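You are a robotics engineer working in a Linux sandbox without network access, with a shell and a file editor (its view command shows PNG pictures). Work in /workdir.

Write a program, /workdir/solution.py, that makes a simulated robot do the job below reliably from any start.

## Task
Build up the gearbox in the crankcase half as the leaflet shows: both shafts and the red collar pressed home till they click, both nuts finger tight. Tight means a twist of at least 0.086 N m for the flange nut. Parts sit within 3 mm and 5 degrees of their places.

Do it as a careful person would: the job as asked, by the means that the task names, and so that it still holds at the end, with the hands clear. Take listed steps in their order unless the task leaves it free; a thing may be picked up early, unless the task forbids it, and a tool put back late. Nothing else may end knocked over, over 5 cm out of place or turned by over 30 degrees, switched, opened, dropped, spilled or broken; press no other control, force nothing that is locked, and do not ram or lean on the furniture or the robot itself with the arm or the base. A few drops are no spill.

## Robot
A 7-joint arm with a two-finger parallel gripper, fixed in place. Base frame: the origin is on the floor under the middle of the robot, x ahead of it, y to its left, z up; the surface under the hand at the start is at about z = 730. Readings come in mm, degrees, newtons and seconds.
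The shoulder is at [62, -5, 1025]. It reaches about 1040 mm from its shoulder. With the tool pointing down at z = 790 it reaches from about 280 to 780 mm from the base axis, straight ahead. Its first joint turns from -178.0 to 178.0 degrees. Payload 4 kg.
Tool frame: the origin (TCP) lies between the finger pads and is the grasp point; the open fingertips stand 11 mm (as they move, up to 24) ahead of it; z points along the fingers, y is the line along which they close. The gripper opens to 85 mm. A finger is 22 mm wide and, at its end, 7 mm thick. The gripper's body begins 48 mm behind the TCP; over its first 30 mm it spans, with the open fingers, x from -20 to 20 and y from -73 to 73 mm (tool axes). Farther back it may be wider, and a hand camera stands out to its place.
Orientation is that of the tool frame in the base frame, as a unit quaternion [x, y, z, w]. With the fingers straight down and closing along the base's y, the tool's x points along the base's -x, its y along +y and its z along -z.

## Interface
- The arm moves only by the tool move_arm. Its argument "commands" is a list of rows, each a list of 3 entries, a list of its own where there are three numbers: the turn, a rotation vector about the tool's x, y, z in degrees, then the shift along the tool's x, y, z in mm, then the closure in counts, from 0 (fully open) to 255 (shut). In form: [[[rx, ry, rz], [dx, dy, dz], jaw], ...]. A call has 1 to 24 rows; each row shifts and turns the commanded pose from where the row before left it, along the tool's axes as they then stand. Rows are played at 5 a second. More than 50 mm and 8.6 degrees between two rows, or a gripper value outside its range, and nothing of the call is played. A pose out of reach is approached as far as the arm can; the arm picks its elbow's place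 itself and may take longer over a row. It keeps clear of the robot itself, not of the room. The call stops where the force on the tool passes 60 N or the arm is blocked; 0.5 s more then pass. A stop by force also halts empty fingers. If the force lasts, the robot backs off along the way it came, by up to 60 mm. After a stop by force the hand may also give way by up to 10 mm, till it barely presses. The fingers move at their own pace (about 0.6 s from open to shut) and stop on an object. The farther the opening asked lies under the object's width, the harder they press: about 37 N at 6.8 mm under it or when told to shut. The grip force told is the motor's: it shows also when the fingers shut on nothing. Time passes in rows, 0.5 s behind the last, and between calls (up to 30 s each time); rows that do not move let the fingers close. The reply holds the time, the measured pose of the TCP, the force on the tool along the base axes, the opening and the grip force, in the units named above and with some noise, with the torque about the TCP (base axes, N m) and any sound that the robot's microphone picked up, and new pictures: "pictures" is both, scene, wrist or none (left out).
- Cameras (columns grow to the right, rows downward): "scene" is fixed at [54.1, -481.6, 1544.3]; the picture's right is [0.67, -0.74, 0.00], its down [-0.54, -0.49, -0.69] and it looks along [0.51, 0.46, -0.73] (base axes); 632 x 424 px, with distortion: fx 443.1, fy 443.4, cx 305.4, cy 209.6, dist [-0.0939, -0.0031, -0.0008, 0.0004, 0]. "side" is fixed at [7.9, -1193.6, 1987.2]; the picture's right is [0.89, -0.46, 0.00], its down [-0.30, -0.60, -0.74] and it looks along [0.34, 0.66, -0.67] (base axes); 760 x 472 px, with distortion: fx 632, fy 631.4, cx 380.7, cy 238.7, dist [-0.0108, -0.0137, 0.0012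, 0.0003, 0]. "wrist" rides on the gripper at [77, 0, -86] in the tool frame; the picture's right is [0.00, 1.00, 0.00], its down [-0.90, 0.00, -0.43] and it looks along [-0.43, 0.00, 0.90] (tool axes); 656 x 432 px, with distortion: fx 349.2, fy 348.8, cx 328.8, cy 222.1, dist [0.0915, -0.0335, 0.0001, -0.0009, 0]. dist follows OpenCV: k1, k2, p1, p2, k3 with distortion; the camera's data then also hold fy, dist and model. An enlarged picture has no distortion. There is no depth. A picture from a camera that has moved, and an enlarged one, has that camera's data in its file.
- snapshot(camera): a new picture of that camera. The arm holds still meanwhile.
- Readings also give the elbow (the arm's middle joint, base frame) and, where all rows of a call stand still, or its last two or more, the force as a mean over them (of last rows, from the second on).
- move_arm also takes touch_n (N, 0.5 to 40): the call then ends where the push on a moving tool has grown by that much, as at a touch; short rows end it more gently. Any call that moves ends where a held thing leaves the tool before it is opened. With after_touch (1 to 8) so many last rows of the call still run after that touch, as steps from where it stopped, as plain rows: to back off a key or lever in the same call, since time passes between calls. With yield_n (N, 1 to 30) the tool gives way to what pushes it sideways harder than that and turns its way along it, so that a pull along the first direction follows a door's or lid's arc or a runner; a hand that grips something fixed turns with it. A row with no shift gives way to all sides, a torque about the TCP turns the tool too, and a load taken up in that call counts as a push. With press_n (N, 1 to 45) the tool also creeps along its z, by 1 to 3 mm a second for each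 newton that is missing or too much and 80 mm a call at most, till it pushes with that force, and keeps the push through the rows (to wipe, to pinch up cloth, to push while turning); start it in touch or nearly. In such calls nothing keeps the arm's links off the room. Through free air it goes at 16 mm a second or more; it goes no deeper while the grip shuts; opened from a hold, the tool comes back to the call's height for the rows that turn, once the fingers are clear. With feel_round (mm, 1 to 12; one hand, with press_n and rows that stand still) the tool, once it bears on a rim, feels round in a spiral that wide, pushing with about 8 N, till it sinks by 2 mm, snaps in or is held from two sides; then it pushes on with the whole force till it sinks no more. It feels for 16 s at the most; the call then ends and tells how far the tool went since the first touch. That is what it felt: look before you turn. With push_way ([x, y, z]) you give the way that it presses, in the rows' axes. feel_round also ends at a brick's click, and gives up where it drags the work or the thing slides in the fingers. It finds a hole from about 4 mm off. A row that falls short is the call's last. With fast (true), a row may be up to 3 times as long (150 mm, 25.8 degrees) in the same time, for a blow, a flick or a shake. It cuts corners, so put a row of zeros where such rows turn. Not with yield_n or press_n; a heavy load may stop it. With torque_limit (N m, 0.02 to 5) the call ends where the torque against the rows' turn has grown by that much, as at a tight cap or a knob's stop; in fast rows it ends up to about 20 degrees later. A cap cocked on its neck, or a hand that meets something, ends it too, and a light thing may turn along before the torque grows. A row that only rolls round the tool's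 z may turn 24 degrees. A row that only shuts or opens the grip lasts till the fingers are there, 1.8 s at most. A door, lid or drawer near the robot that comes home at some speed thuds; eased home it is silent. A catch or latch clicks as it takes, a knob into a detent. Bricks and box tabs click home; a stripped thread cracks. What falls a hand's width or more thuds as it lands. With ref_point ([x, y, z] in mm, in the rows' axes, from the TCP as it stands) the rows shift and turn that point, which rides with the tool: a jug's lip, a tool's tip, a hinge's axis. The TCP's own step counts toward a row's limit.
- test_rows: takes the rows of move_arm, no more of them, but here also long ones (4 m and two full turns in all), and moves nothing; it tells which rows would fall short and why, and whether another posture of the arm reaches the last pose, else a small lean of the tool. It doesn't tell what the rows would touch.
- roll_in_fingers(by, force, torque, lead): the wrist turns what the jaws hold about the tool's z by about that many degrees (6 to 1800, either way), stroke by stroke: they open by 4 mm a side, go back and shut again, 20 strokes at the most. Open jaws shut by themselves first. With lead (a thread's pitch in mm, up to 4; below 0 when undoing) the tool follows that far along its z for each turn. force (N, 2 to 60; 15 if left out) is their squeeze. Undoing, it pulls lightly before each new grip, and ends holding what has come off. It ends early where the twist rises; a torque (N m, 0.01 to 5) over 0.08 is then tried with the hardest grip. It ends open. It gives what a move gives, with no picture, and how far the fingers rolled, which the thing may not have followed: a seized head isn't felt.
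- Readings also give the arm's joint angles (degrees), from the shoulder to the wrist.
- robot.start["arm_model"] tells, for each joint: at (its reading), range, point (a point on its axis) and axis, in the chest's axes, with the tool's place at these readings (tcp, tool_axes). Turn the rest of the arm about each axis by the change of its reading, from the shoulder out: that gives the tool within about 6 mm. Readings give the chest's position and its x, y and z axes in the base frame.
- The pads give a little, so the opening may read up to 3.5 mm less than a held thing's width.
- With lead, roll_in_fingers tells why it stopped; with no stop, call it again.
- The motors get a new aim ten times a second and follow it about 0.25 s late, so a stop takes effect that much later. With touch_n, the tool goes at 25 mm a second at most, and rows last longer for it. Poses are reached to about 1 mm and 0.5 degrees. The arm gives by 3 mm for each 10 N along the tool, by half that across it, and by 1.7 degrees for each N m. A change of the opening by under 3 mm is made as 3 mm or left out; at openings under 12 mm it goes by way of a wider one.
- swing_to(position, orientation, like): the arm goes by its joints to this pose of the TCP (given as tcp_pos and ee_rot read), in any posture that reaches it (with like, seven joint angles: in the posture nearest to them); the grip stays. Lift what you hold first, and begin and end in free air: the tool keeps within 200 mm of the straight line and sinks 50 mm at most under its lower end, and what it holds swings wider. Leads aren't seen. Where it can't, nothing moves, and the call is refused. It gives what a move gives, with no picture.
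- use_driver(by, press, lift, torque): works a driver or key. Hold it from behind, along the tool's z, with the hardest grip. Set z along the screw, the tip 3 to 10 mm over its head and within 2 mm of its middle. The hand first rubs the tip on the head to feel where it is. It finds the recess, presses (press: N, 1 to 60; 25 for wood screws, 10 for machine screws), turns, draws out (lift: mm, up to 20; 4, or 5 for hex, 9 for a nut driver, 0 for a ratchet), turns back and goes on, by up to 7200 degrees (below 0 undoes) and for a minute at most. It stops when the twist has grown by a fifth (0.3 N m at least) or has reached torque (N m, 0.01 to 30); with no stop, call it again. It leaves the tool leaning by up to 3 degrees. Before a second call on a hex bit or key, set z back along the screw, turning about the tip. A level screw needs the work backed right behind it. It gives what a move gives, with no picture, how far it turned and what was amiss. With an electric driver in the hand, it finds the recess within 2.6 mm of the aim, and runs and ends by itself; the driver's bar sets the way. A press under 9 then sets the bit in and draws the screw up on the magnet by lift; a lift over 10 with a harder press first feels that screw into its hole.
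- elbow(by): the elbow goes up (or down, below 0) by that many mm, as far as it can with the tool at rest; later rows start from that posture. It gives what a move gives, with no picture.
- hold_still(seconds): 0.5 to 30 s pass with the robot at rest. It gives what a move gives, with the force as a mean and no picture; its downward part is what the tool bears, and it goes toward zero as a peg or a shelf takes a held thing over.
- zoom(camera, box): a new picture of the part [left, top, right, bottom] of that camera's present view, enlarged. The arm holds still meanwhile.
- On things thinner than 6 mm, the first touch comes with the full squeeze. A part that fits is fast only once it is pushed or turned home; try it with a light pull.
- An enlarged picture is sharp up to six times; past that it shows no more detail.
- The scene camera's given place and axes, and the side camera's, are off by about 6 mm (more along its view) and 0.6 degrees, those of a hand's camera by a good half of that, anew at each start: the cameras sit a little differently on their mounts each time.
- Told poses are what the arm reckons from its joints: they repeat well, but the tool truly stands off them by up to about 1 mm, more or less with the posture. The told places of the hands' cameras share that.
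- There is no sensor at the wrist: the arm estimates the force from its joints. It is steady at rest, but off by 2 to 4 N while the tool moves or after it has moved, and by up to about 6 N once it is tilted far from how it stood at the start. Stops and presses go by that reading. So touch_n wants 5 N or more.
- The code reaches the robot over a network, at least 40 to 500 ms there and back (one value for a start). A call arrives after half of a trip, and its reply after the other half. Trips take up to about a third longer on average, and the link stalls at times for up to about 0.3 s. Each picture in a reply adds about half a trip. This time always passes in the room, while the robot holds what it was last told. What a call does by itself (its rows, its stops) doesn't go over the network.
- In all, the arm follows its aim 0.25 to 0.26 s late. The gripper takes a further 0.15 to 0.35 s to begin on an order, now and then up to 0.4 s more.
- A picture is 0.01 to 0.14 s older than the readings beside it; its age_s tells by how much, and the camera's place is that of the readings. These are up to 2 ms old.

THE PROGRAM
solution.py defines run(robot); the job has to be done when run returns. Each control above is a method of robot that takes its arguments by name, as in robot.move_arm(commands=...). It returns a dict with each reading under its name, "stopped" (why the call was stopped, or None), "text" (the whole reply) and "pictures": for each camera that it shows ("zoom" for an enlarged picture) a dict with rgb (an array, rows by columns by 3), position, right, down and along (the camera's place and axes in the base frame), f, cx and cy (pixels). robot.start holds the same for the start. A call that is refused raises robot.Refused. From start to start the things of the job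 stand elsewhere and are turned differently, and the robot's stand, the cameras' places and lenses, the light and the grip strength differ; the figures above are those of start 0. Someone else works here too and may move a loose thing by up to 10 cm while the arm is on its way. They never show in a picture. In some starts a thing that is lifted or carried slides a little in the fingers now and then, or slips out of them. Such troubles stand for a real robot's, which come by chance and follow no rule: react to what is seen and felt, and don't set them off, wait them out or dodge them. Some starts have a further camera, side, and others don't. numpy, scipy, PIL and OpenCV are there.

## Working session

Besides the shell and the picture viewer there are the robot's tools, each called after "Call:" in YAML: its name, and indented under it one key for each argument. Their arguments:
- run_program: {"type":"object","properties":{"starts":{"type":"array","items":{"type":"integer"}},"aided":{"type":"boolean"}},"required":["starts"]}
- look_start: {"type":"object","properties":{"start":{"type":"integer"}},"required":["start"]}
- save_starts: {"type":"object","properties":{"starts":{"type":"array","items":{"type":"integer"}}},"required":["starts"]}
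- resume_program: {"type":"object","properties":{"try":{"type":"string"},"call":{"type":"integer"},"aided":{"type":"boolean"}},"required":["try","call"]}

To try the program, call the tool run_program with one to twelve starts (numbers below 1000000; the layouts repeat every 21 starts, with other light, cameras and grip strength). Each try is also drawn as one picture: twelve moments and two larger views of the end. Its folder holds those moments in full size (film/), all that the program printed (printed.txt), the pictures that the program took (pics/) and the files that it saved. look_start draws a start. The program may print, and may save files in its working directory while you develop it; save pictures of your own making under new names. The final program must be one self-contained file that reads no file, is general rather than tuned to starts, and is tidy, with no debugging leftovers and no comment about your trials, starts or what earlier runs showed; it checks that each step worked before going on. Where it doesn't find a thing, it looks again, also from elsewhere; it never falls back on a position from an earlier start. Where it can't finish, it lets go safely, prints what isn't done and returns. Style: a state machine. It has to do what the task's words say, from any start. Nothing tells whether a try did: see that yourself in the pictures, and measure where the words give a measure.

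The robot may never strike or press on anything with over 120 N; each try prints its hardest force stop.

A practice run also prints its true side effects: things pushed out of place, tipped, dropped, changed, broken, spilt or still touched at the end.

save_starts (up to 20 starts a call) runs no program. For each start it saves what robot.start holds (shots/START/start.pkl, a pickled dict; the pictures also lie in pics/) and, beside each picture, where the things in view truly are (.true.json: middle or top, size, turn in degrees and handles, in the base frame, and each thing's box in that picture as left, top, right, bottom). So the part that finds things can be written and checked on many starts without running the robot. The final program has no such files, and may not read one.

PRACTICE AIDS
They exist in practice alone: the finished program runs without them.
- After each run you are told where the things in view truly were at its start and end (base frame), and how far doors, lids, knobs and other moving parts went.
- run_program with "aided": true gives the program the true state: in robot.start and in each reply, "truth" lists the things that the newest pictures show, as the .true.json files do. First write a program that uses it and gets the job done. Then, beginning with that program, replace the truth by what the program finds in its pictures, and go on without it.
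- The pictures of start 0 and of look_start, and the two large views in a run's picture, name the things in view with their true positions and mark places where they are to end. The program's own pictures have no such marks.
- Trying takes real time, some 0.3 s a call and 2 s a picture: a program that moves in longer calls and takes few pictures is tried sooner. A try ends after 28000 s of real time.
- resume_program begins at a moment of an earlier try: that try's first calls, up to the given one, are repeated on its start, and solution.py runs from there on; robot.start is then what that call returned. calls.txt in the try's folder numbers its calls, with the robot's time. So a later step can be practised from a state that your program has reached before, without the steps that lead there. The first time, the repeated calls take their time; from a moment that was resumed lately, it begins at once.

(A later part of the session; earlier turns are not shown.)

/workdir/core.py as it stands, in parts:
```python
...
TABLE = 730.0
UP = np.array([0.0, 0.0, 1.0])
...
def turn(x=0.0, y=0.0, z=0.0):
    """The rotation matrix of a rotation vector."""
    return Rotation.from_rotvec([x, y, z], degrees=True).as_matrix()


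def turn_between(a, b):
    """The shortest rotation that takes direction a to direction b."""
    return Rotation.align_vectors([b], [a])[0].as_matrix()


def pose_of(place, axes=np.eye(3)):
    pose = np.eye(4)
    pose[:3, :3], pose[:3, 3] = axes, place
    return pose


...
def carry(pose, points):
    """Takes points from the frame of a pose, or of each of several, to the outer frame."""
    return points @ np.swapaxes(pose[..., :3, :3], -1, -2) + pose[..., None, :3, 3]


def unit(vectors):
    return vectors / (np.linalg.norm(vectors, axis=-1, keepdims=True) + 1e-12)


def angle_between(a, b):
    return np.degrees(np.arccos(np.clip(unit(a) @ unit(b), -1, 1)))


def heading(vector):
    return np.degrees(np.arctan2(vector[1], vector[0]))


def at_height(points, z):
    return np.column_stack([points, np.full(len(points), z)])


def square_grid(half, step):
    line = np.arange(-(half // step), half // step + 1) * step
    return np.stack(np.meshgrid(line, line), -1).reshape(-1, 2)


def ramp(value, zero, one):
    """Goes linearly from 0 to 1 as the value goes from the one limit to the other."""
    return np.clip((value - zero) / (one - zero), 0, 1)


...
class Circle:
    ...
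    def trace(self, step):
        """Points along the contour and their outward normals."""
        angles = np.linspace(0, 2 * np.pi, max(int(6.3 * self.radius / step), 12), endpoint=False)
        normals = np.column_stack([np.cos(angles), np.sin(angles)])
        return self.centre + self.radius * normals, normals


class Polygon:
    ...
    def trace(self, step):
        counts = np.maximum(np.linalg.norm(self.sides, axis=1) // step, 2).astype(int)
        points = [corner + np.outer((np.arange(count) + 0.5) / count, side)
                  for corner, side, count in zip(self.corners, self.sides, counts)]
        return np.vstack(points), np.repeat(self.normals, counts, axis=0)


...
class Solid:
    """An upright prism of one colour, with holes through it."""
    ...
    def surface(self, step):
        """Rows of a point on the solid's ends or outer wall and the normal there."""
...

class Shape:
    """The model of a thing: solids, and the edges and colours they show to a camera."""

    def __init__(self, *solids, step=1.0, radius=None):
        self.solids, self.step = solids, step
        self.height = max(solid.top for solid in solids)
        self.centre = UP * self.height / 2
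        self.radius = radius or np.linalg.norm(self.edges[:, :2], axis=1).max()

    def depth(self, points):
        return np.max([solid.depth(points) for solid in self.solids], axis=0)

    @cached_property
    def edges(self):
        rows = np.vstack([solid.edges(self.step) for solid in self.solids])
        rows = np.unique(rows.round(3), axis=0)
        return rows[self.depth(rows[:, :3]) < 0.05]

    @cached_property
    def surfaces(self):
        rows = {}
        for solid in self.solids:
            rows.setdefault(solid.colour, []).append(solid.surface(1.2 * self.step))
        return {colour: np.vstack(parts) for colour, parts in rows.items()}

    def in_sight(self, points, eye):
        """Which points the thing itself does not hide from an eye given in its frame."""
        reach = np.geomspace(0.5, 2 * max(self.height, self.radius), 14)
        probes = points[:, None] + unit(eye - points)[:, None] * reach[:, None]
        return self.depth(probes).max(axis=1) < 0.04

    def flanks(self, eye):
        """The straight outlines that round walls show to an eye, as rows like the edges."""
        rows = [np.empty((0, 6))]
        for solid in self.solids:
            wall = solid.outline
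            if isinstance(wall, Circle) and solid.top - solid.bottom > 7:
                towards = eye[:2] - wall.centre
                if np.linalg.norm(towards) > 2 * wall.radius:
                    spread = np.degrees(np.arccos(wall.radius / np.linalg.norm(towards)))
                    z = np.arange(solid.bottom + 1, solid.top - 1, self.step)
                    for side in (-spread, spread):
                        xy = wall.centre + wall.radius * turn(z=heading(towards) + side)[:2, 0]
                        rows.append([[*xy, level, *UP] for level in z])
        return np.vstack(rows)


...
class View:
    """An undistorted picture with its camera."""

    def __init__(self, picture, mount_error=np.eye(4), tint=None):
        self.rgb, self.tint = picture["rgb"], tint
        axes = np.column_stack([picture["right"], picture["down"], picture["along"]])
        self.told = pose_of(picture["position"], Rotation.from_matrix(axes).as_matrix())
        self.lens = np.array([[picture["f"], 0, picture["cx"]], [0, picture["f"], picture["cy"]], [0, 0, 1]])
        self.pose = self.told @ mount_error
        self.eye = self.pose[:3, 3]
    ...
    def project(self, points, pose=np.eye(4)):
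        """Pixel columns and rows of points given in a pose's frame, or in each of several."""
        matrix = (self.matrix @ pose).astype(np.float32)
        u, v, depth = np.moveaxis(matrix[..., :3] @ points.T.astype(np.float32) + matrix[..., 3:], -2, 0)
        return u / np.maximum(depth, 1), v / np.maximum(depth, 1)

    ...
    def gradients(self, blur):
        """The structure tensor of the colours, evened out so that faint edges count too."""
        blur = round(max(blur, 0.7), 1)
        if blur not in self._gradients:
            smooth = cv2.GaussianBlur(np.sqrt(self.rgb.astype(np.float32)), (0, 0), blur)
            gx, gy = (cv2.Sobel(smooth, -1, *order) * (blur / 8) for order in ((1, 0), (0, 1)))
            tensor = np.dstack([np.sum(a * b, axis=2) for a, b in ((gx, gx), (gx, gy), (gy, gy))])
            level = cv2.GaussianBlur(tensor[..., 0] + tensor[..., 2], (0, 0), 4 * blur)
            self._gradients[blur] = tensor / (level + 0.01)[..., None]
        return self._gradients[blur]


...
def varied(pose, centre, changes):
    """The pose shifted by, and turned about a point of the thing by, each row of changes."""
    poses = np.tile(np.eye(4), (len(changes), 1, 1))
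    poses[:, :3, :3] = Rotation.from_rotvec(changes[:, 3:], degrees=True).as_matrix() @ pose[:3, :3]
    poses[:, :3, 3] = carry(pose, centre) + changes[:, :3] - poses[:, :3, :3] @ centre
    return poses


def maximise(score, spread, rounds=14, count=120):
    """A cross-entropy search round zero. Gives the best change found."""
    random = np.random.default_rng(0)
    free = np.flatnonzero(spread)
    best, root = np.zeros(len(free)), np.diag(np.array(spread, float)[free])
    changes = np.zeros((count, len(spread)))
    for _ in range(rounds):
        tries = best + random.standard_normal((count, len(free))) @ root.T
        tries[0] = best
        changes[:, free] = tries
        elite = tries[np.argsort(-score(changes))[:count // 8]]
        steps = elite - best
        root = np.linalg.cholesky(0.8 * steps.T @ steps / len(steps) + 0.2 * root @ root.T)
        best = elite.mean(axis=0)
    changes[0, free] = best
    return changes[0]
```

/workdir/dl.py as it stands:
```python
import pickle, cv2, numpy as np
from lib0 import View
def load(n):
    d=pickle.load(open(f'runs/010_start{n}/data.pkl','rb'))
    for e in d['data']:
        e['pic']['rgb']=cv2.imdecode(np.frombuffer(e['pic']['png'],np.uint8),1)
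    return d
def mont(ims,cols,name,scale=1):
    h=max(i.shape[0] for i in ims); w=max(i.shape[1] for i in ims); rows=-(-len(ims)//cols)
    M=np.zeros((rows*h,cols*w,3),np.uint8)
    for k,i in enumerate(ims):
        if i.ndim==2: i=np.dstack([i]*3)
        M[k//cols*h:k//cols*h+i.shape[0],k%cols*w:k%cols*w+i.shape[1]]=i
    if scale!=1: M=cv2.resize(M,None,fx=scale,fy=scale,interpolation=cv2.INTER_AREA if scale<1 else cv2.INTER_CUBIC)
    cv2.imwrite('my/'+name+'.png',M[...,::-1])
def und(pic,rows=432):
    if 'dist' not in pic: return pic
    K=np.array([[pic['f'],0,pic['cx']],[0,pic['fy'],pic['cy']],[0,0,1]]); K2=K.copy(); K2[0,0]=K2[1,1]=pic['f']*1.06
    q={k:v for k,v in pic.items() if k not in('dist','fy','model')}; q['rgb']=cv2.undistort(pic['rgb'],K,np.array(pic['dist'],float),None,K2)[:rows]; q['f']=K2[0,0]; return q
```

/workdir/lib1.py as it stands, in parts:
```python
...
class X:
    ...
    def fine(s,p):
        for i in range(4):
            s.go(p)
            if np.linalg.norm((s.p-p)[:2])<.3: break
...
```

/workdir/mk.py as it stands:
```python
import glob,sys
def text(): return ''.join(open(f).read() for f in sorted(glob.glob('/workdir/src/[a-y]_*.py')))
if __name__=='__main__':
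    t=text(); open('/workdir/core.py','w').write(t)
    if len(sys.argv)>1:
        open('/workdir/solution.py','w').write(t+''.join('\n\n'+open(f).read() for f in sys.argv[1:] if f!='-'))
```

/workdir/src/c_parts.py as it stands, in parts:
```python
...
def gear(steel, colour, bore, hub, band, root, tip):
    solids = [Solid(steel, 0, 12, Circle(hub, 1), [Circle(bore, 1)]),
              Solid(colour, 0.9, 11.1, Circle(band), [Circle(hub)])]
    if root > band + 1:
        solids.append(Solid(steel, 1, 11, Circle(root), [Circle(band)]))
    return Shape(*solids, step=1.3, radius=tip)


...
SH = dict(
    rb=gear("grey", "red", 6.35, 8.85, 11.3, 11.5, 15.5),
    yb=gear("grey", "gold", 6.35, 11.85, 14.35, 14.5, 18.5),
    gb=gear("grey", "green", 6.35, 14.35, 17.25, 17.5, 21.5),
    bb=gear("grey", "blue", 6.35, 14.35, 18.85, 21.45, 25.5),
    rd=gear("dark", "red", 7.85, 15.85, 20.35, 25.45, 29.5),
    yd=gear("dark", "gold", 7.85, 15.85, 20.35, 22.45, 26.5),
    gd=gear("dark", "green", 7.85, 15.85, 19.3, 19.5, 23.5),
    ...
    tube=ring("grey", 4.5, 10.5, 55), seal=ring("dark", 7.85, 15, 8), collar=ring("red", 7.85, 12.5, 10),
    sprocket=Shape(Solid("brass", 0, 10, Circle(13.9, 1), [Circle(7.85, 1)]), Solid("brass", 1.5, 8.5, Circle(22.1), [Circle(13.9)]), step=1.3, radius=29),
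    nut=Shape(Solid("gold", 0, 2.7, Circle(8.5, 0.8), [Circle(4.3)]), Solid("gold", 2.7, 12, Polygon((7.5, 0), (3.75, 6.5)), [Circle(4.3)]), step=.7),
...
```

View /workdir/my/cols.png

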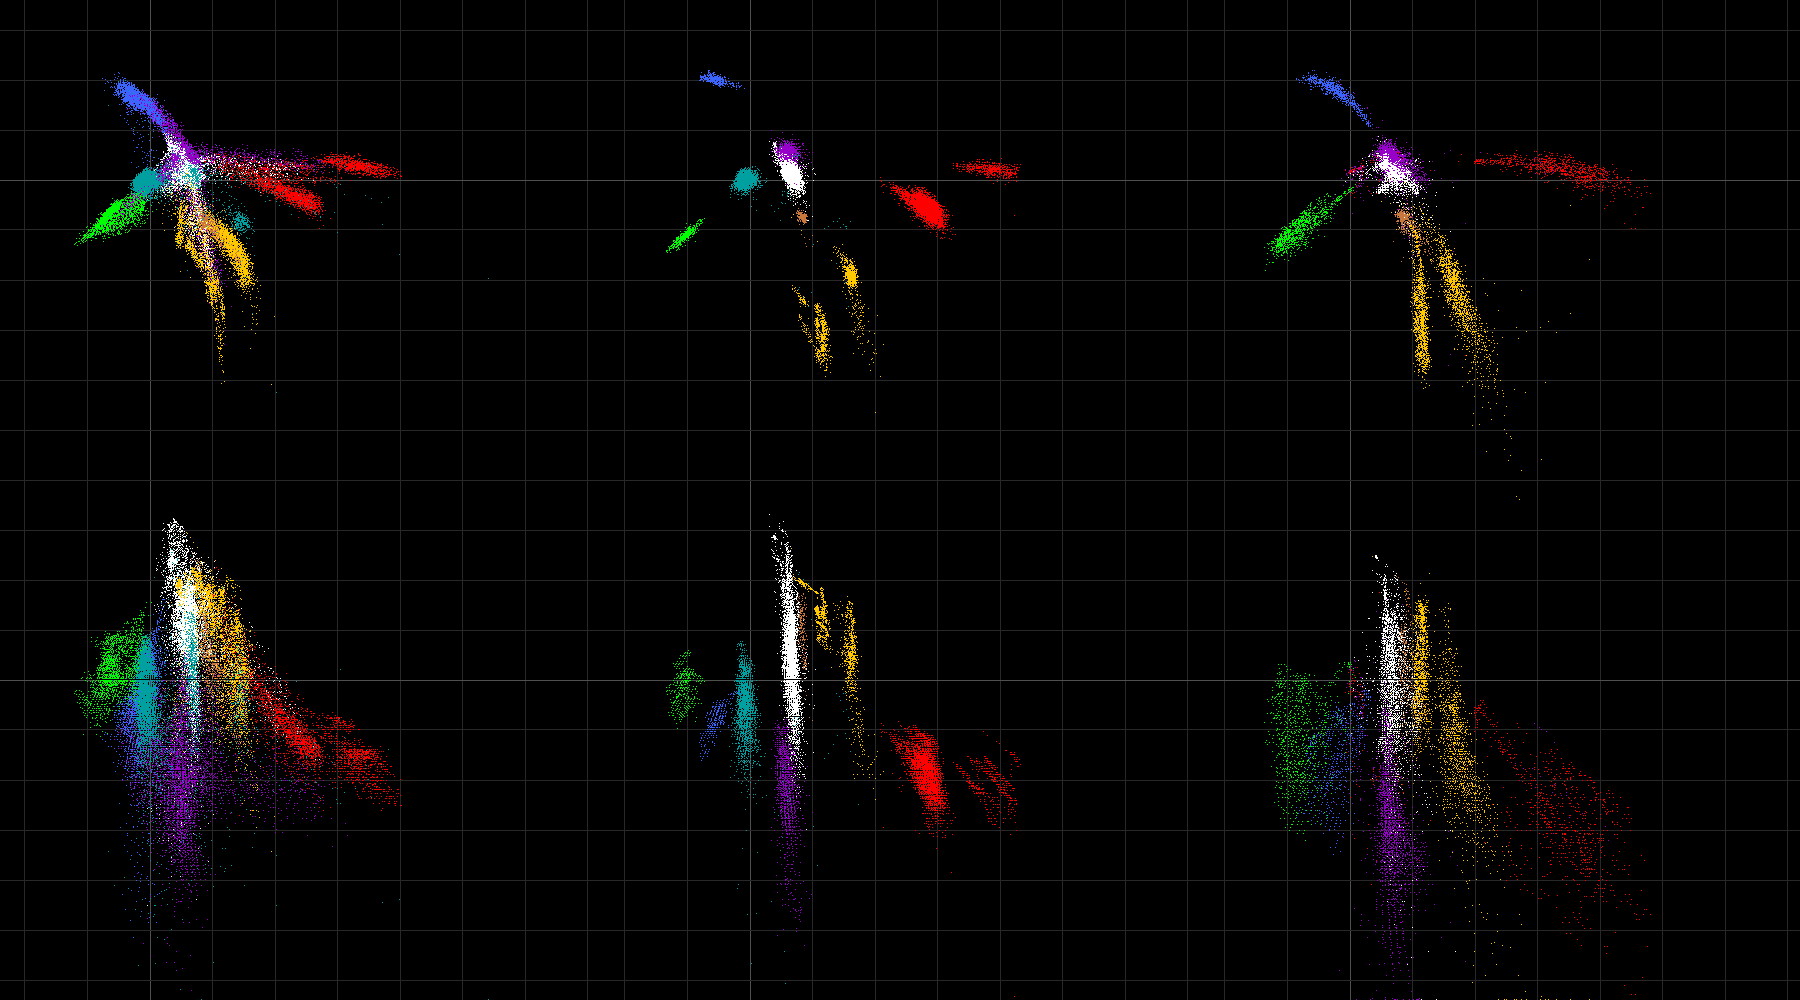

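```bash
cd /workdir; python3 - <<'E'
s=open('src/b_shapes.py').read()
i=s.index('class Shape:')
s=s[:i]+'''class Shape:
    """The model of a thing: solids whose edges and colours show, and teeth that only take up room."""

    def __init__(self, *solids, teeth=(), step=1.0):
        self.solids, self.bulk, self.step = solids, (*solids, *teeth), step
        self.height = max(solid.top for solid in solids)
        self.centre = UP * self.height / 2
        self.body = np.vstack([solid.surface(step)[:, :3] for solid in self.bulk])
        self.radius = np.linalg.norm(self.body[:, :2], axis=1).max()

    def depth(self, points):
        return np.max([solid.depth(points) for solid in self.solids], axis=0)

    @cached_property
    def edges(self):
        rows = np.unique(np.vstack([solid.edges(self.step) for solid in self.solids]).round(3), axis=0)
        return rows[self.depth(rows[:, :3]) < 0.05]

    @cached_property
    def surfaces(self):
        rows = {}
        for solid in self.solids:
            rows.setdefault(solid.colour, []).append(solid.surface(self.step))
        return {colour: np.vstack(parts) for colour, parts in rows.items()}

    def flanks(self, eye):
        """The straight outlines that round walls show to an eye, as rows like the edges."""
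        rows = [np.empty((0, 6))]
        for solid in self.solids:
            wall = solid.outline
            if isinstance(wall, Circle) and solid.top - solid.bottom > 7:
                towards = eye[:2] - wall.centre
                if np.linalg.norm(towards) > 2 * wall.radius:
                    spread = np.degrees(np.arccos(wall.radius / np.linalg.norm(towards)))
                    levels = np.arange(solid.bottom + 1, solid.top - 1, self.step)
                    for side in (-spread, spread):
                        xy = wall.centre + wall.radius * turn(z=heading(towards) + side)[:2, 0]
                        rows.append([[*xy, level, *UP] for level in levels])
        return np.vstack(rows)

    def in_sight(self, points, eye):
        """Which points the thing itself does not hide from an eye given in its frame."""
        reach = np.geomspace(0.5, 2 * max(self.height, self.radius), 14)
        probes = points[:, None] + unit(eye - points)[:, None] * reach[:, None]
        return self.depth(probes).max(axis=1) < 0.04

    def surround(self, eye, count):
        """Points that an eye sees 3 mm outside the thing's outline."""
        body = thinned(self.body, 3000)
        depth_axes = turn_between(UP, eye - self.centre)
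        seen = (body - eye) @ depth_axes
        flat = seen[:, :2] / -seen[:, 2:]
        points = []
        for direction in Circle(count).trace(6.3)[1]:
            points.append(body[np.argmax(flat @ direction)] + 3 * depth_axes[:, :2] @ direction)
        return np.array(points)


def thinned(rows, most):
    return rows[np.random.default_rng(0).permutation(len(rows))[:most]]


class Aspect:
    """What an eye, given in a shape's frame, sees of the shape."""

    def __init__(self, shape, eye, most, in_frame=None):
        def visible(rows, most):
            rows = thinned(rows[in_frame(rows[:, :3])] if in_frame else rows, 4 * most)
            return rows[shape.in_sight(rows[:, :3], eye)][:most]

        self.edges = visible(np.vstack([shape.edges, shape.flanks(eye)]), most)
        self.surround = shape.surround(eye, 16)
        self.patches = {}
        for colour, rows in shape.surfaces.items():
            facing = np.sum(unit(eye - rows[:, :3]) * rows[:, 3:], axis=1) > 0.6
            points = visible(rows[facing], max(most // 6, 16))[:, :3]
            if len(points) > 4:
                self.patches[colour] = points

'''
open('src/b_shapes.py','w').write(s)
s=open('src/c_parts.py').read()
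s=s.replace("return Shape(*solids, step=1.3, radius=tip)",'return Shape(*solids, teeth=[Solid(steel, 1, 11, Circle(tip), [Circle(root)])], step=1.3)')
s=s.replace("step=1.3, radius=29)",'teeth=[Solid("brass", 1.5, 8.5, Circle(29), [Circle(22.1)])], step=1.3)')
s=s.replace('yb=gear("grey", "gold"','yb=gear("grey", "yellow"').replace('yd=gear("dark", "gold"','yd=gear("dark", "yellow"').replace('"gold"','"bronze"')
open('src/c_parts.py','w').write(s)
E
cat > src/d_vision.py <<'E'

# ---------------------------------------------------------------- pictures

# Each colour is a line, with a width, in the plane of log(red / green) and log(blue / green),
# both taken against the table's colour so that the light's cast drops out.
COLOURS = {
    "table": ((0.0, 0.0), (-0.01, 0.0), 0.06),
    "grey": ((0.15, 0.12), (0.21, -0.02), 0.06),
    "dark": ((0.14, 0.16), (0.2, 0.05), 0.09),
    "red": ((0.6, -0.02), (1.15, 0.0), 0.18),
    "yellow": ((0.23, -0.35), (0.3, -0.95), 0.08),
    "bronze": ((0.34, -0.3), (0.55, -1.0), 0.09),
    "brass": ((0.22, -0.16), (0.25, -0.25), 0.06),
    "green": ((-0.12, -0.15), (-0.3, -0.36), 0.08),
    "blue": ((0.02, 0.33), (-0.17, 0.52), 0.1),
    "wood": ((0.33, -0.15), (0.42, -0.27), 0.08),
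}


def shades(rgb):
    """Log(red / green), log(blue / green) and log(green) of colours."""
    red, green, blue = np.moveaxis(np.log(rgb.astype(np.float32) + 6), -1, 0)
    return np.stack([red - green, blue - green, green], axis=-1)


def sample(image, u, v):
    return cv2.remap(image, np.atleast_2d(u), np.atleast_2d(v), cv2.INTER_LINEAR)


class View:
    """An undistorted picture with its camera."""

    def __init__(self, rgb, lens, pose, table_shade):
        self.rgb, self.lens, self.pose, self.table_shade = rgb, lens, pose, table_shade
        self.eye = pose[:3, 3]
        self.matrix = lens @ np.linalg.inv(pose)[:3]
        self._maps = {}

    def project(self, points, pose=np.eye(4)):
        """Pixel columns and rows of points given in a pose's frame, or in each of several."""
        matrix = (self.matrix @ pose).astype(np.float32)
        u, v, depth = np.moveaxis(matrix[..., :3] @ points.T.astype(np.float32) + matrix[..., 3:], -2, 0)
        return u / np.maximum(depth, 1), v / np.maximum(depth, 1)

    def shows(self, points, pose=np.eye(4)):
        u, v = self.project(points, pose)
        return (u > 1) & (v > 1) & (u < self.rgb.shape[1] - 2) & (v < self.rgb.shape[0] - 2)

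    def pixels_per_mm(self, place):
        return self.lens[0, 0] / np.linalg.norm(place - self.eye)

    def match(self, colour):
        """How well each pixel has the colour, from 0 to 1."""
        if colour not in self._maps:
            shade = shades(cv2.GaussianBlur(self.rgb, (0, 0), 0.6)) - self.table_shade
            start, end, width = (np.array(value, np.float32) for value in COLOURS[colour])
            offset, line = shade[..., :2] - start, end - start
            along = np.clip(offset @ line / (line @ line), 0, 1)
            match = ramp(np.linalg.norm(offset - along[..., None] * line, axis=-1), 2 * width, width)
            if colour == "dark":
                match *= ramp(shade[..., 2], 0.1, -0.2)
            elif colour in ("grey", "table"):
                match *= ramp(shade[..., 2], -1.0, -0.7) if colour == "table" else ramp(shade[..., 2], -0.6, -0.3)
            self._maps[colour] = match.astype(np.float32)
        return self._maps[colour]

    def gradients(self, blur):
        """The structure tensor of the colours, evened out so that faint edges count too."""
        blur = round(max(float(blur), 0.7), 1)
        if blur not in self._maps:
            smooth = cv2.GaussianBlur(np.sqrt(self.rgb.astype(np.float32)), (0, 0), blur)
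            gx, gy = (cv2.Sobel(smooth, -1, *order) * (blur / 8) for order in ((1, 0), (0, 1)))
            tensor = np.dstack([np.sum(a * b, axis=2) for a, b in ((gx, gx), (gx, gy), (gy, gy))])
            level = cv2.GaussianBlur(tensor[..., 0] + tensor[..., 2], (0, 0), 4 * blur)
            self._maps[blur] = tensor / (level + 0.01)[..., None]
        return self._maps[blur]

    def aspect(self, shape, pose, most=400):
        eye = np.linalg.solve(pose, [*self.eye, 1])[:3]
        return Aspect(shape, eye, most, lambda points: self.shows(points, pose))

    def edge_score(self, aspect, poses, blur):
        """The mean strength of the picture's edges along the aspect's, at each pose."""
        if len(aspect.edges) < 20:
            return np.zeros(len(poses))
        u, v = self.project(aspect.edges[:, :3], poses)
        du, dv = np.subtract(self.project(aspect.edges[:, :3] + aspect.edges[:, 3:], poses), (u, v))
        tensor = sample(self.gradients(blur), u, v)
        across = tensor[..., 0] * dv * dv - 2 * tensor[..., 1] * du * dv + tensor[..., 2] * du * du
        return np.sqrt(np.maximum(across, 0) / (du * du + dv * dv + 1e-9)).mean(axis=1)

    def share(self, colour, points, poses):
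        return sample(self.match(colour), *self.project(points, poses)).mean(axis=1)

    def colour_score(self, aspect, poses):
        """How well the picture has all the aspect's colours in their places, at each pose."""
        shares = [self.share(colour, points, poses) for colour, points in aspect.patches.items()]
        return np.prod(shares, axis=0) ** (1 / len(shares)) if shares else np.zeros(len(poses))


@dataclass
class Match:
    """A pose of a shape, and how well the pictures' edges and colours bear it out."""
    pose: np.ndarray
    edges: float
    colours: float

    @property
    def score(self):
        return self.edges + self.colours


def varied(pose, centre, changes):
    """The pose shifted by, and turned about a point of the thing by, each row of changes."""
    poses = np.tile(np.eye(4), (len(changes), 1, 1))
    poses[:, :3, :3] = Rotation.from_rotvec(changes[:, 3:], degrees=True).as_matrix() @ pose[:3, :3]
    poses[:, :3, 3] = carry(pose, centre) + changes[:, :3] - poses[:, :3, :3] @ centre
    return poses


def maximise(score, spread, rounds=14, count=120):
    """A cross-entropy search round zero. Gives the best change found."""
    random = np.random.default_rng(0)
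    free = np.flatnonzero(spread)
    best, root = np.zeros(len(free)), np.diag(np.array(spread, float)[free])
    changes = np.zeros((count, len(spread)))
    for _ in range(rounds):
        tries = best + random.standard_normal((count, len(free))) @ root.T
        tries[0] = best
        changes[:, free] = tries
        elite = tries[np.argsort(-score(changes))[:count // 8]]
        steps = elite - best
        root = np.linalg.cholesky(0.8 * steps.T @ steps / len(steps) + 0.2 * root @ root.T)
        best = elite.mean(axis=0)
    changes[0, free] = best
    return changes[0]


def fit(shape, pose, views, spread, blurs=(0.5, 0.15)):
    """Refines a pose, from coarse to fine.

    The spread tells how far it may be off along and about the base's x, y and z.
    """
    spread = np.array(spread, float)
    for blur in blurs:
        seen = [(view, view.aspect(shape, pose), blur * view.pixels_per_mm(pose[:3, 3])) for view in views]

        def scores(changes):
            poses = varied(pose, shape.centre, changes)
            return np.mean([(view.edge_score(aspect, poses, pixels), view.colour_score(aspect, poses))
                            for view, aspect, pixels in seen], axis=0)

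        change = maximise(lambda changes: [1, 0.5] @ scores(changes), spread)[None]
        edges, colours = scores(change)[:, 0]
        pose, spread = varied(pose, shape.centre, change)[0], spread / 3
    return Match(pose, edges, colours)


def search(shape, rests, places, views, count, on_table=True):
    """Tries a shape at all places in each of its resting poses, seen as from above.

    Gives the best few poses that lie apart.
    """
    found = []
    pixels = [view.pixels_per_mm(view.eye * [1, 1, 0] + TABLE * UP) for view in views]
    aspects = {}
    for rest in rests:
        up = tuple(rest[2, :3].round(3))
        if up not in aspects:
            aspects[up] = Aspect(shape, shape.centre + 400 * rest[2, :3], 48)
        aspect = aspects[up]
        poses = np.tile(rest, (len(places), 1, 1))
        poses[:, :3, 3] += places - (rest[:3, :3] @ shape.centre) * [1, 1, 0]
        totals, seen = np.zeros((2, len(places)))
        for view, scale in zip(views, pixels):
            inside = np.flatnonzero(view.shows(aspect.surround[::4], poses).all(axis=1))
            seen[inside] += 1
            for chunk in np.array_split(inside, len(inside) // 10000 + 1) if len(inside) else ():
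                score = view.colour_score(aspect, poses[chunk])
                if on_table:
                    score = score * (0.3 + 0.7 * view.share("table", aspect.surround, poses[chunk]))
                good = chunk[score > 0.15]
                if len(good):
                    totals[good] += score[score > 0.15] * (0.5 + view.edge_score(aspect, poses[good], scale))
        totals /= np.maximum(seen, 1)
        found += [(totals[index], poses[index]) for index in np.argsort(-totals)[:60 * count] if totals[index] > 0]
    best = []
    for _, pose in sorted(found, key=lambda entry: -entry[0]):
        if all(np.linalg.norm(carry(pose, shape.centre) - carry(other, shape.centre)) > 8 for other in best):
            best.append(pose)
            if len(best) == count:
                break
    return best

E
python3 mk.py; cat > tl.py <<'E'
from core import *
from dl import load,mont,und
import pickle,time
np.set_printoptions(suppress=True,linewidth=220,precision=2)
NAMES={'red ringed bright gear':'rb','red ringed dark gear':'rd','yellow ringed bright gear':'yb','yellow ringed dark gear':'yd','green ringed bright gear':'gb','green ringed dark gear':'gd','blue ringed bright gear':'bb','blue ringed dark gear':'bd','small bronze spacer':'small','large bronze spacer':'large','distance tube':'tube','black oil seal':'seal','front sprocket':'sprocket','bearing bridge':'bridge','crankcase half':'case'}
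def mkview(pic,M=np.eye(4),shade=None):
    pic=und(pic,270); axes=Rotation.from_matrix(np.column_stack([pic["right"],pic["down"],pic["along"]])).as_matrix()
    return View(pic['rgb'],np.array([[pic['f'],0,pic['cx']],[0,pic['f'],pic['cy']],[0,0,1]]),pose_of(pic['position'],axes)@M,shade)
def tshade(V):
    g=at_height(square_grid(230,6)+[560,50],730)
    s=np.vstack([shades(sample(v.rgb,*v.project(g[v.shows(g)]))[0]) for v in V if v.shows(g).any()]); m=np.median(s,0)
    for k in range(3): m=np.median(s[np.linalg.norm(s[:,:2]-m[:2],axis=1)<.06],0)
    return m
def draw(v,shape,pose,k=1,im=None):
    im=cv2.resize(v.rgb,None,fx=k,fy=k,interpolation=cv2.INTER_CUBIC) if im is None else im; s=v.aspect(shape,pose,1500)
    for u,w in zip(*v.project(s.edges[:,:3],pose)): cv2.circle(im,(int((u+.5)*k*4-2),int((w+.5)*k*4-2)),3,(0,255,255),-1,cv2.LINE_AA,2)
    return im
CAL=pickle.load(open('my/cals.pkl','rb'))
def start(n):
    d=load(n); x=CAL[n]; M=pose_of(x[:3],turn(*x[3:6])); P=pose_of([x[6],x[7],730],turn(z=x[8]))
    sh=tshade([mkview(e['pic'],M) for e in d['data'] if e['tag']=='survey'])
    for e in d['data']: e['v']=mkview(e['pic'],M,sh)
    return d,P
E
cat > t9.py <<'E'
from tl import *
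import sys
for n in map(int,sys.argv[1:]):
    d,P=start(n); V=[e['v'] for e in d['data'] if e['tag']=='survey']; t=time.time()
    g=at_height(square_grid(560,2)+[600,-30],730); g=g[(g[:,0]>300)&(g[:,0]<930)]
    free=np.zeros(len(g)); seen=np.zeros(len(g),bool)
    for v in V:
        i=np.flatnonzero(v.shows(g)); seen[i]=True
        for c in np.array_split(i,10): free[c]=np.maximum(free[c],sample(v.match('table'),*v.project(g[c]))[0])
    occ=(seen&(free<.5)).reshape(561,-1); near=ndimage.binary_dilation(occ,iterations=4).ravel(); places=g[near]
    line=f'{n} {len(places)}: '
    for k,sh in SH.items():
        if k in('dshaft','bshaft'): continue
        big=k in('case','bridge','block'); pl=places
        if big: pl=places[(places[:,0]%4==0)&(places[:,1]%4==0)]
        rests=[pose_of([0,0,0],turn(z=a)) for a in (range(0,360,12) if big else [0])]
        t1=time.time(); H=search(sh,rests,pl,V,4); R=[]
        for p in H:
            W=[v for v in V if v.shows(sh.centre[None],p)[0]]; W=sorted(W,key=lambda v:angle_between(v.eye-p[:3,3],UP))[:1]
            R.append(fit(sh,p,W,[1.5,1.5,0,0,0,4*big],(1,)))
        tr=[u['centre'][:2] for u in d['T'] if NAMES.get(u['name'])==k]
        line+=f'\n  {k} {time.time()-t1:.1f}s '+' '.join(('*' if any(np.linalg.norm(m.pose[:2,3]-c)<6 for c in tr) else '')+f'({m.pose[0,3]:.0f},{m.pose[1,3]:.0f}) {m.edges:.2f}/{m.colours:.2f}' for m in R)
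    print(line,round(time.time()-t))
E
python3 t9.py 1 9
```

```text
1 68725: 
  rb 0.3s *(454,144) 0.87/0.45 (413,224) 0.60/0.37 (438,240) 0.60/0.36 (670,16) 1.02/0.67
  yb 0.3s *(753,182) 0.86/0.88 *(753,182) 0.86/0.88 *(753,182) 0.89/0.88 *(753,182) 0.87/0.88
  gb 0.3s *(484,38) 1.13/0.85 (838,334) 0.57/0.35 (707,307) 0.46/0.28 (852,336) 0.49/0.34
  bb 0.3s *(760,269) 1.18/0.97 *(760,269) 1.18/0.97 *(760,269) 1.18/0.97 *(760,269) 1.18/0.97
  rd 0.3s *(430,225) 1.24/0.81 *(430,225) 1.23/0.81 *(430,225) 1.24/0.81 *(430,225) 1.25/0.81
  yd 0.3s *(688,-265) 1.21/0.69 *(688,-265) 1.21/0.69 *(688,-265) 1.21/0.69 *(688,-265) 1.20/0.69
  gd 0.2s *(739,385) 1.10/0.83 *(739,385) 1.11/0.83 *(739,385) 1.10/0.83 *(739,385) 1.10/0.83
  bd 0.2s *(521,-67) 1.13/0.83 *(521,-67) 1.12/0.83 *(521,-67) 1.13/0.83 *(521,-67) 1.11/0.83
  small 0.2s *(469,-227) 1.09/0.92 (525,284) 0.90/0.85 (380,-268) 0.72/0.73 (378,305) 1.09/1.00
  large 0.2s *(378,305) 1.21/0.96 (468,-229) 0.74/0.35 (658,313) 0.69/0.84 (521,288) 0.56/0.35
  tube 0.2s *(427,438) 1.17/1.00 *(456,-182) 1.00/0.99 (829,288) 0.54/0.98 (661,90) 0.67/1.00
  seal 0.2s *(820,-13) 1.21/0.89 (443,-341) 0.71/0.90 (443,231) 0.63/0.62 (424,-341) 0.66/0.98
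  collar 0.2s (552,224) 1.22/1.00 (453,144) 0.81/0.73 (829,446) 0.98/0.76 (412,213) 0.55/0.30
  sprocket 0.2s *(376,-22) 0.80/1.00 *(376,-22) 0.80/1.00 *(376,-22) 0.80/1.00 (373,-37) 0.48/0.69
  nut 0.2s (378,-269) 0.83/0.95 (525,285) 0.96/0.98 (470,-226) 1.02/0.93 (376,307) 1.09/0.74
  case 1.0s *(673,-3) 1.18/0.99 *(674,-3) 1.12/0.97 (664,37) 0.63/0.59 (675,35) 0.60/0.69
  bridge 1.0s (683,32) 0.58/0.68 (687,27) 0.60/0.66 (699,-5) 0.60/0.76 (665,-23) 0.59/0.75
  block 1.2s (653,259) 1.20/0.95 (653,259) 1.19/0.92 (674,235) 0.76/0.54 (668,258) 0.70/0.51 7
9 46638: 
  rb 0.3s *(462,-367) 0.88/0.52 (677,233) 1.07/0.20 (740,-183) 1.09/0.73 (595,-127) 0.99/0.66
  yb 0.2s *(791,137) 0.80/0.80 (447,-465) 0.80/0.40 *(791,137) 0.80/0.80 *(791,137) 0.80/0.80
  gb 0.2s *(782,-397) 1.08/0.74 (465,66) 0.79/0.81 (790,-398) 0.69/0.23 *(776,-402) 0.75/0.24
  bb 0.2s *(567,165) 1.14/0.91 *(567,165) 1.14/0.91 *(566,165) 0.92/0.66 *(567,165) 1.14/0.91
  rd 0.2s *(422,-185) 1.10/0.71 *(422,-185) 1.10/0.71 *(422,-185) 1.10/0.71 *(422,-185) 1.10/0.71
  yd 0.2s *(448,-462) 1.19/0.66 *(448,-462) 1.19/0.66 *(448,-462) 1.19/0.66 *(448,-462) 1.19/0.66
  gd 0.2s *(466,66) 1.03/0.35 (467,72) 0.76/0.24 *(466,66) 1.02/0.35 *(466,66) 1.02/0.35
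  bd 0.2s (607,469) 0.63/0.79 (641,469) 0.62/0.76 (679,471) 0.63/0.60 (625,469) 0.64/0.71
  small 0.2s (526,-314) 0.93/0.79 *(697,-319) 1.07/0.97 (456,160) 0.77/0.85 (543,460) 0.90/0.99
  large 0.2s (545,463) 0.92/0.70 *(718,-10) 1.22/1.00 (694,-321) 0.81/0.43 (452,159) 0.55/0.33
  tube 0.2s *(573,12) 1.35/1.00 *(399,-369) 1.04/1.00 (591,392) 0.66/0.99 (539,309) 0.96/1.00
  seal 0.2s (607,471) 0.70/0.86 (434,-175) 0.63/0.63 (423,-203) 0.74/0.64 (686,473) 0.71/0.66
  collar 0.1s (678,233) 1.22/0.98 (461,-366) 0.83/0.95 (678,233) 1.22/0.98 (741,-142) 1.04/0.91
  sprocket 0.2s *(630,-426) 0.73/1.00 *(630,-426) 0.73/1.00 *(630,-426) 0.74/1.00 *(630,-426) 0.73/1.00
  nut 0.2s (525,-315) 1.06/0.98 (454,163) 0.82/0.94 (696,-319) 0.94/0.95 (544,465) 0.96/1.00
  case 0.7s (572,-117) 0.53/0.64 (593,-122) 0.59/0.54 (575,-111) 0.51/0.66 (596,-102) 0.60/0.62
  bridge 0.8s (574,-136) 0.54/0.65 (578,-166) 0.59/0.74 (613,-117) 0.58/0.67 (617,-181) 0.59/0.76
  block 0.8s (672,105) 1.29/0.91 (672,105) 1.29/0.92 (646,71) 0.49/0.31 (672,105) 1.28/0.91 5
```

```bash
cd /workdir; python3 -c "
import pickle,numpy as np
np.set_printoptions(suppress=True,precision=1,linewidth=200)
for n in (0,1,9):
    s=pickle.load(open(f'shots/{n}/start.pkl','rb')); m=s['arm_model']
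    print(s['chest position'],s['chest axes'],s['tcp_pos'],s['ee_rot']); print({k:np.array(v) for k,v in m.items() if k!='axis'} if n==0 else np.array(m['point'])[[1,3,5]]); print(s['pictures'].keys())
print(s.keys())
"; sed -n 1,400p runs/009_start0/calls.txt | grep -i -m6 "roll\|feel" | cut -c1-300; grep -h -i "roll\|twist\|felt\|feel" runs/00[6-9]_start0/printed.txt | cut -c1-260 | head -20; cat runs/010_start7/printed.txt | cut -c1-200
```

```text
[-0.0, -0.2, 1024.7] [[1.0, -0.0004, 0.0], [0.0004, 1.0, 0.0], [0.0, 0.0, 1.0]] [398.1, 234.6, 1109.4] [-0.002, 1.0, 0.0, 0.0]
{'at': array([ 25.7,  14. , -11.9,  79. ,   2.8,  87.3, 142.8]), 'range': array([[-175.,  175.],
       [-126.,  126.],
       [-175.,  175.],
       [   2.,  145.],
       [-175.,  175.],
       [-117.,  117.],
       [-175.,  175.]]), 'point': array([[  60. ,    0. , -128.4],
       [  62.3,   -4.8,    0. ],
       [ 110.8,   11.4,  204.2],
       [ 152.7,   38.5,  408.7],
       [ 314.1,  170.2,  399.1],
       [ 398. ,  234.6,  394.1],
       [ 397.9,  234.8,  226.7]]), 'slides': array([False, False, False, False, False, False, False]), 'tcp': array([397.9, 234.8,  84.6]), 'tool_axes': array([[-1., -0.,  0.],
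       [-0.,  1.,  0.],
       [-0.,  0., -1.]])}
dict_keys(['scene', 'wrist', 'side'])
[0.1, -0.1, 1024.8] [[1.0, -0.0004, 0.0], [0.0004, 1.0, 0.0], [0.0, 0.0, 1.0]] [539.4, 65.9, 998.8] [0.0, 1.0, 0.0, 0.0]
[[  57.9   -5.     0. ]
 [ 280.8 -102.3  343.4]
 [ 539.5   66.2  283.4]]
dict_keys(['scene', 'wrist', 'side'])
[-0.1, 0.2, 1024.7] [[1.0, 0.0, 0.0], [0.0, 1.0, 0.0], [0.0, 0.0, 1.0]] [434.2, -103.0, 1081.7] [0.0, 1.0, 0.0, 0.0]
[[  61.4   -5.2    0. ]
 [ 147.1   17.1  411.4]
 [ 434.  -103.4  366.4]]
dict_keys(['scene', 'wrist', 'side'])
dict_keys(['stopped', 'text', 'time_s', 'tcp_pos', 'ee_rot', 'force', 'ft_torque', 'gripper_width', 'grip_force', 'joint angles', 'elbow', 'chest position', 'chest axes', 'pictures', 'arm_model'])
feel: t137.4 p[620.7  20.4 798. ] F[-0.4, 1.8, -0.1] w37.2 g37.0 stopped in row 3: it sank and bears again, or is held from two sides;  {'the tool went since the first touch': [-0.9, -0.7, -59.0], 'stopped in row 3': 'it sank and bears again, or is held from t
feel: t189.5 p[621.1  21.  809. ] F[-0.7, 0.7, 2.4] w43.1 g36.7 stopped in row 3: it sank and bears again, or is held from two sides;  {'the tool went since the first touch': [-1.2, -0.3, -47.7], 'stopped in row 3': 'it sank and bears again, or is held from tw
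feel: t216.4 p[621.3 -21.1 812.7] F[-0.5, -0.6, 1.8] w46.8 g36.1 stopped in row 3: it sank and bears again, or is held from two sides;  {'the tool went since the first touch': [-0.8, -0.6, -69.1], 'stopped in row 3': 'it sank and bears again, or is held from t
roll: t632.9 p[620.6  83.6 861.6] F[-0.1, 0.0, 0.4] w21.3 g0.1  {'fingers rolled': 1000.0, 'strokes': 6}
fingers rolled: 1000.0
roll: t703.3 p[620.2  83.6 856.9] F[-0.6, 0.3, -0.6] w21.3 g0.1  {'fingers rolled': 890.0, 'strokes': 6}
fingers rolled: 890.0
roll: t740.3 p[620.6  83.6 856.1] F[-0.1, -0.6, -0.9] w21.3 g0.1 the twist at the wrist rose to the torque asked for {'fingers rolled': 271.0, 'strokes': 4}
fingers rolled: 271.0
stopped: the twist at the wrist rose to the torque asked for
roll: t832.6 p[620.6 -82.6 862.7] F[-1.2, 1.4, 1.2] w19.9 g0.1  {'fingers rolled': 1010.0, 'strokes': 6}
fingers rolled: 1010.0
roll: t902.9 p[621.4 -82.4 858.9] F[0.7, 0.8, 1.1] w21.3 g0.0  {'fingers rolled': 900.0, 'strokes': 6}
fingers rolled: 900.0
roll: t940.1 p[621.5 -82.6 858.2] F[0.8, 0.1, 0.0] w21.3 g0.1 the twist at the wrist rose to the torque asked for {'fingers rolled': 245.0, 'strokes': 4}
fingers rolled: 245.0
stopped: the twist at the wrist rose to the torque asked for
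survey 13.4 22.607890129089355 [44.8, 33.4, 30.0, 53.3, -16.2, 96.7, -111.0]
calib 33.8 68.12529587745667 [-14.6, 46.2, -26.3, 74.9, -1.6, 60.5, 86.8]
   SLID hover red ringed dark gear [-2.7 -1.1  0.1] 0 [620.0, 129.0, 912.0] 59.2 59.2 4.7
red ringed dark gear True 55.5 -14.5
blue ringed dark gear True 79.6 0.8
   SLID hover small bronze spacer [-1.8 -2.4 -2.3] 0 [621.0, 131.0, 906.0] 18.3 18.3 4.7
small bronze spacer True 98.4 -1.7
   SLID hover distance tube [-1.9 -1.8  0.1] 0 [622.0, 129.0, 907.0] 20.3 20.3 4.8
distance tube True 118.2 -10.5
   SLID hover black oil seal [-1.4 -2.3  0.3] 1 [624.0, 130.0, 905.0] 29.3 29.3 4.1
  ! 132.0 [ 650.5 -160.5  924.3] 0.0 stopped in row 7: the held thing left the tool; the commanded pose is now the measured one thud False
black oil seal True 137.4 -2.5
end 137.4 252.54532885551453
```

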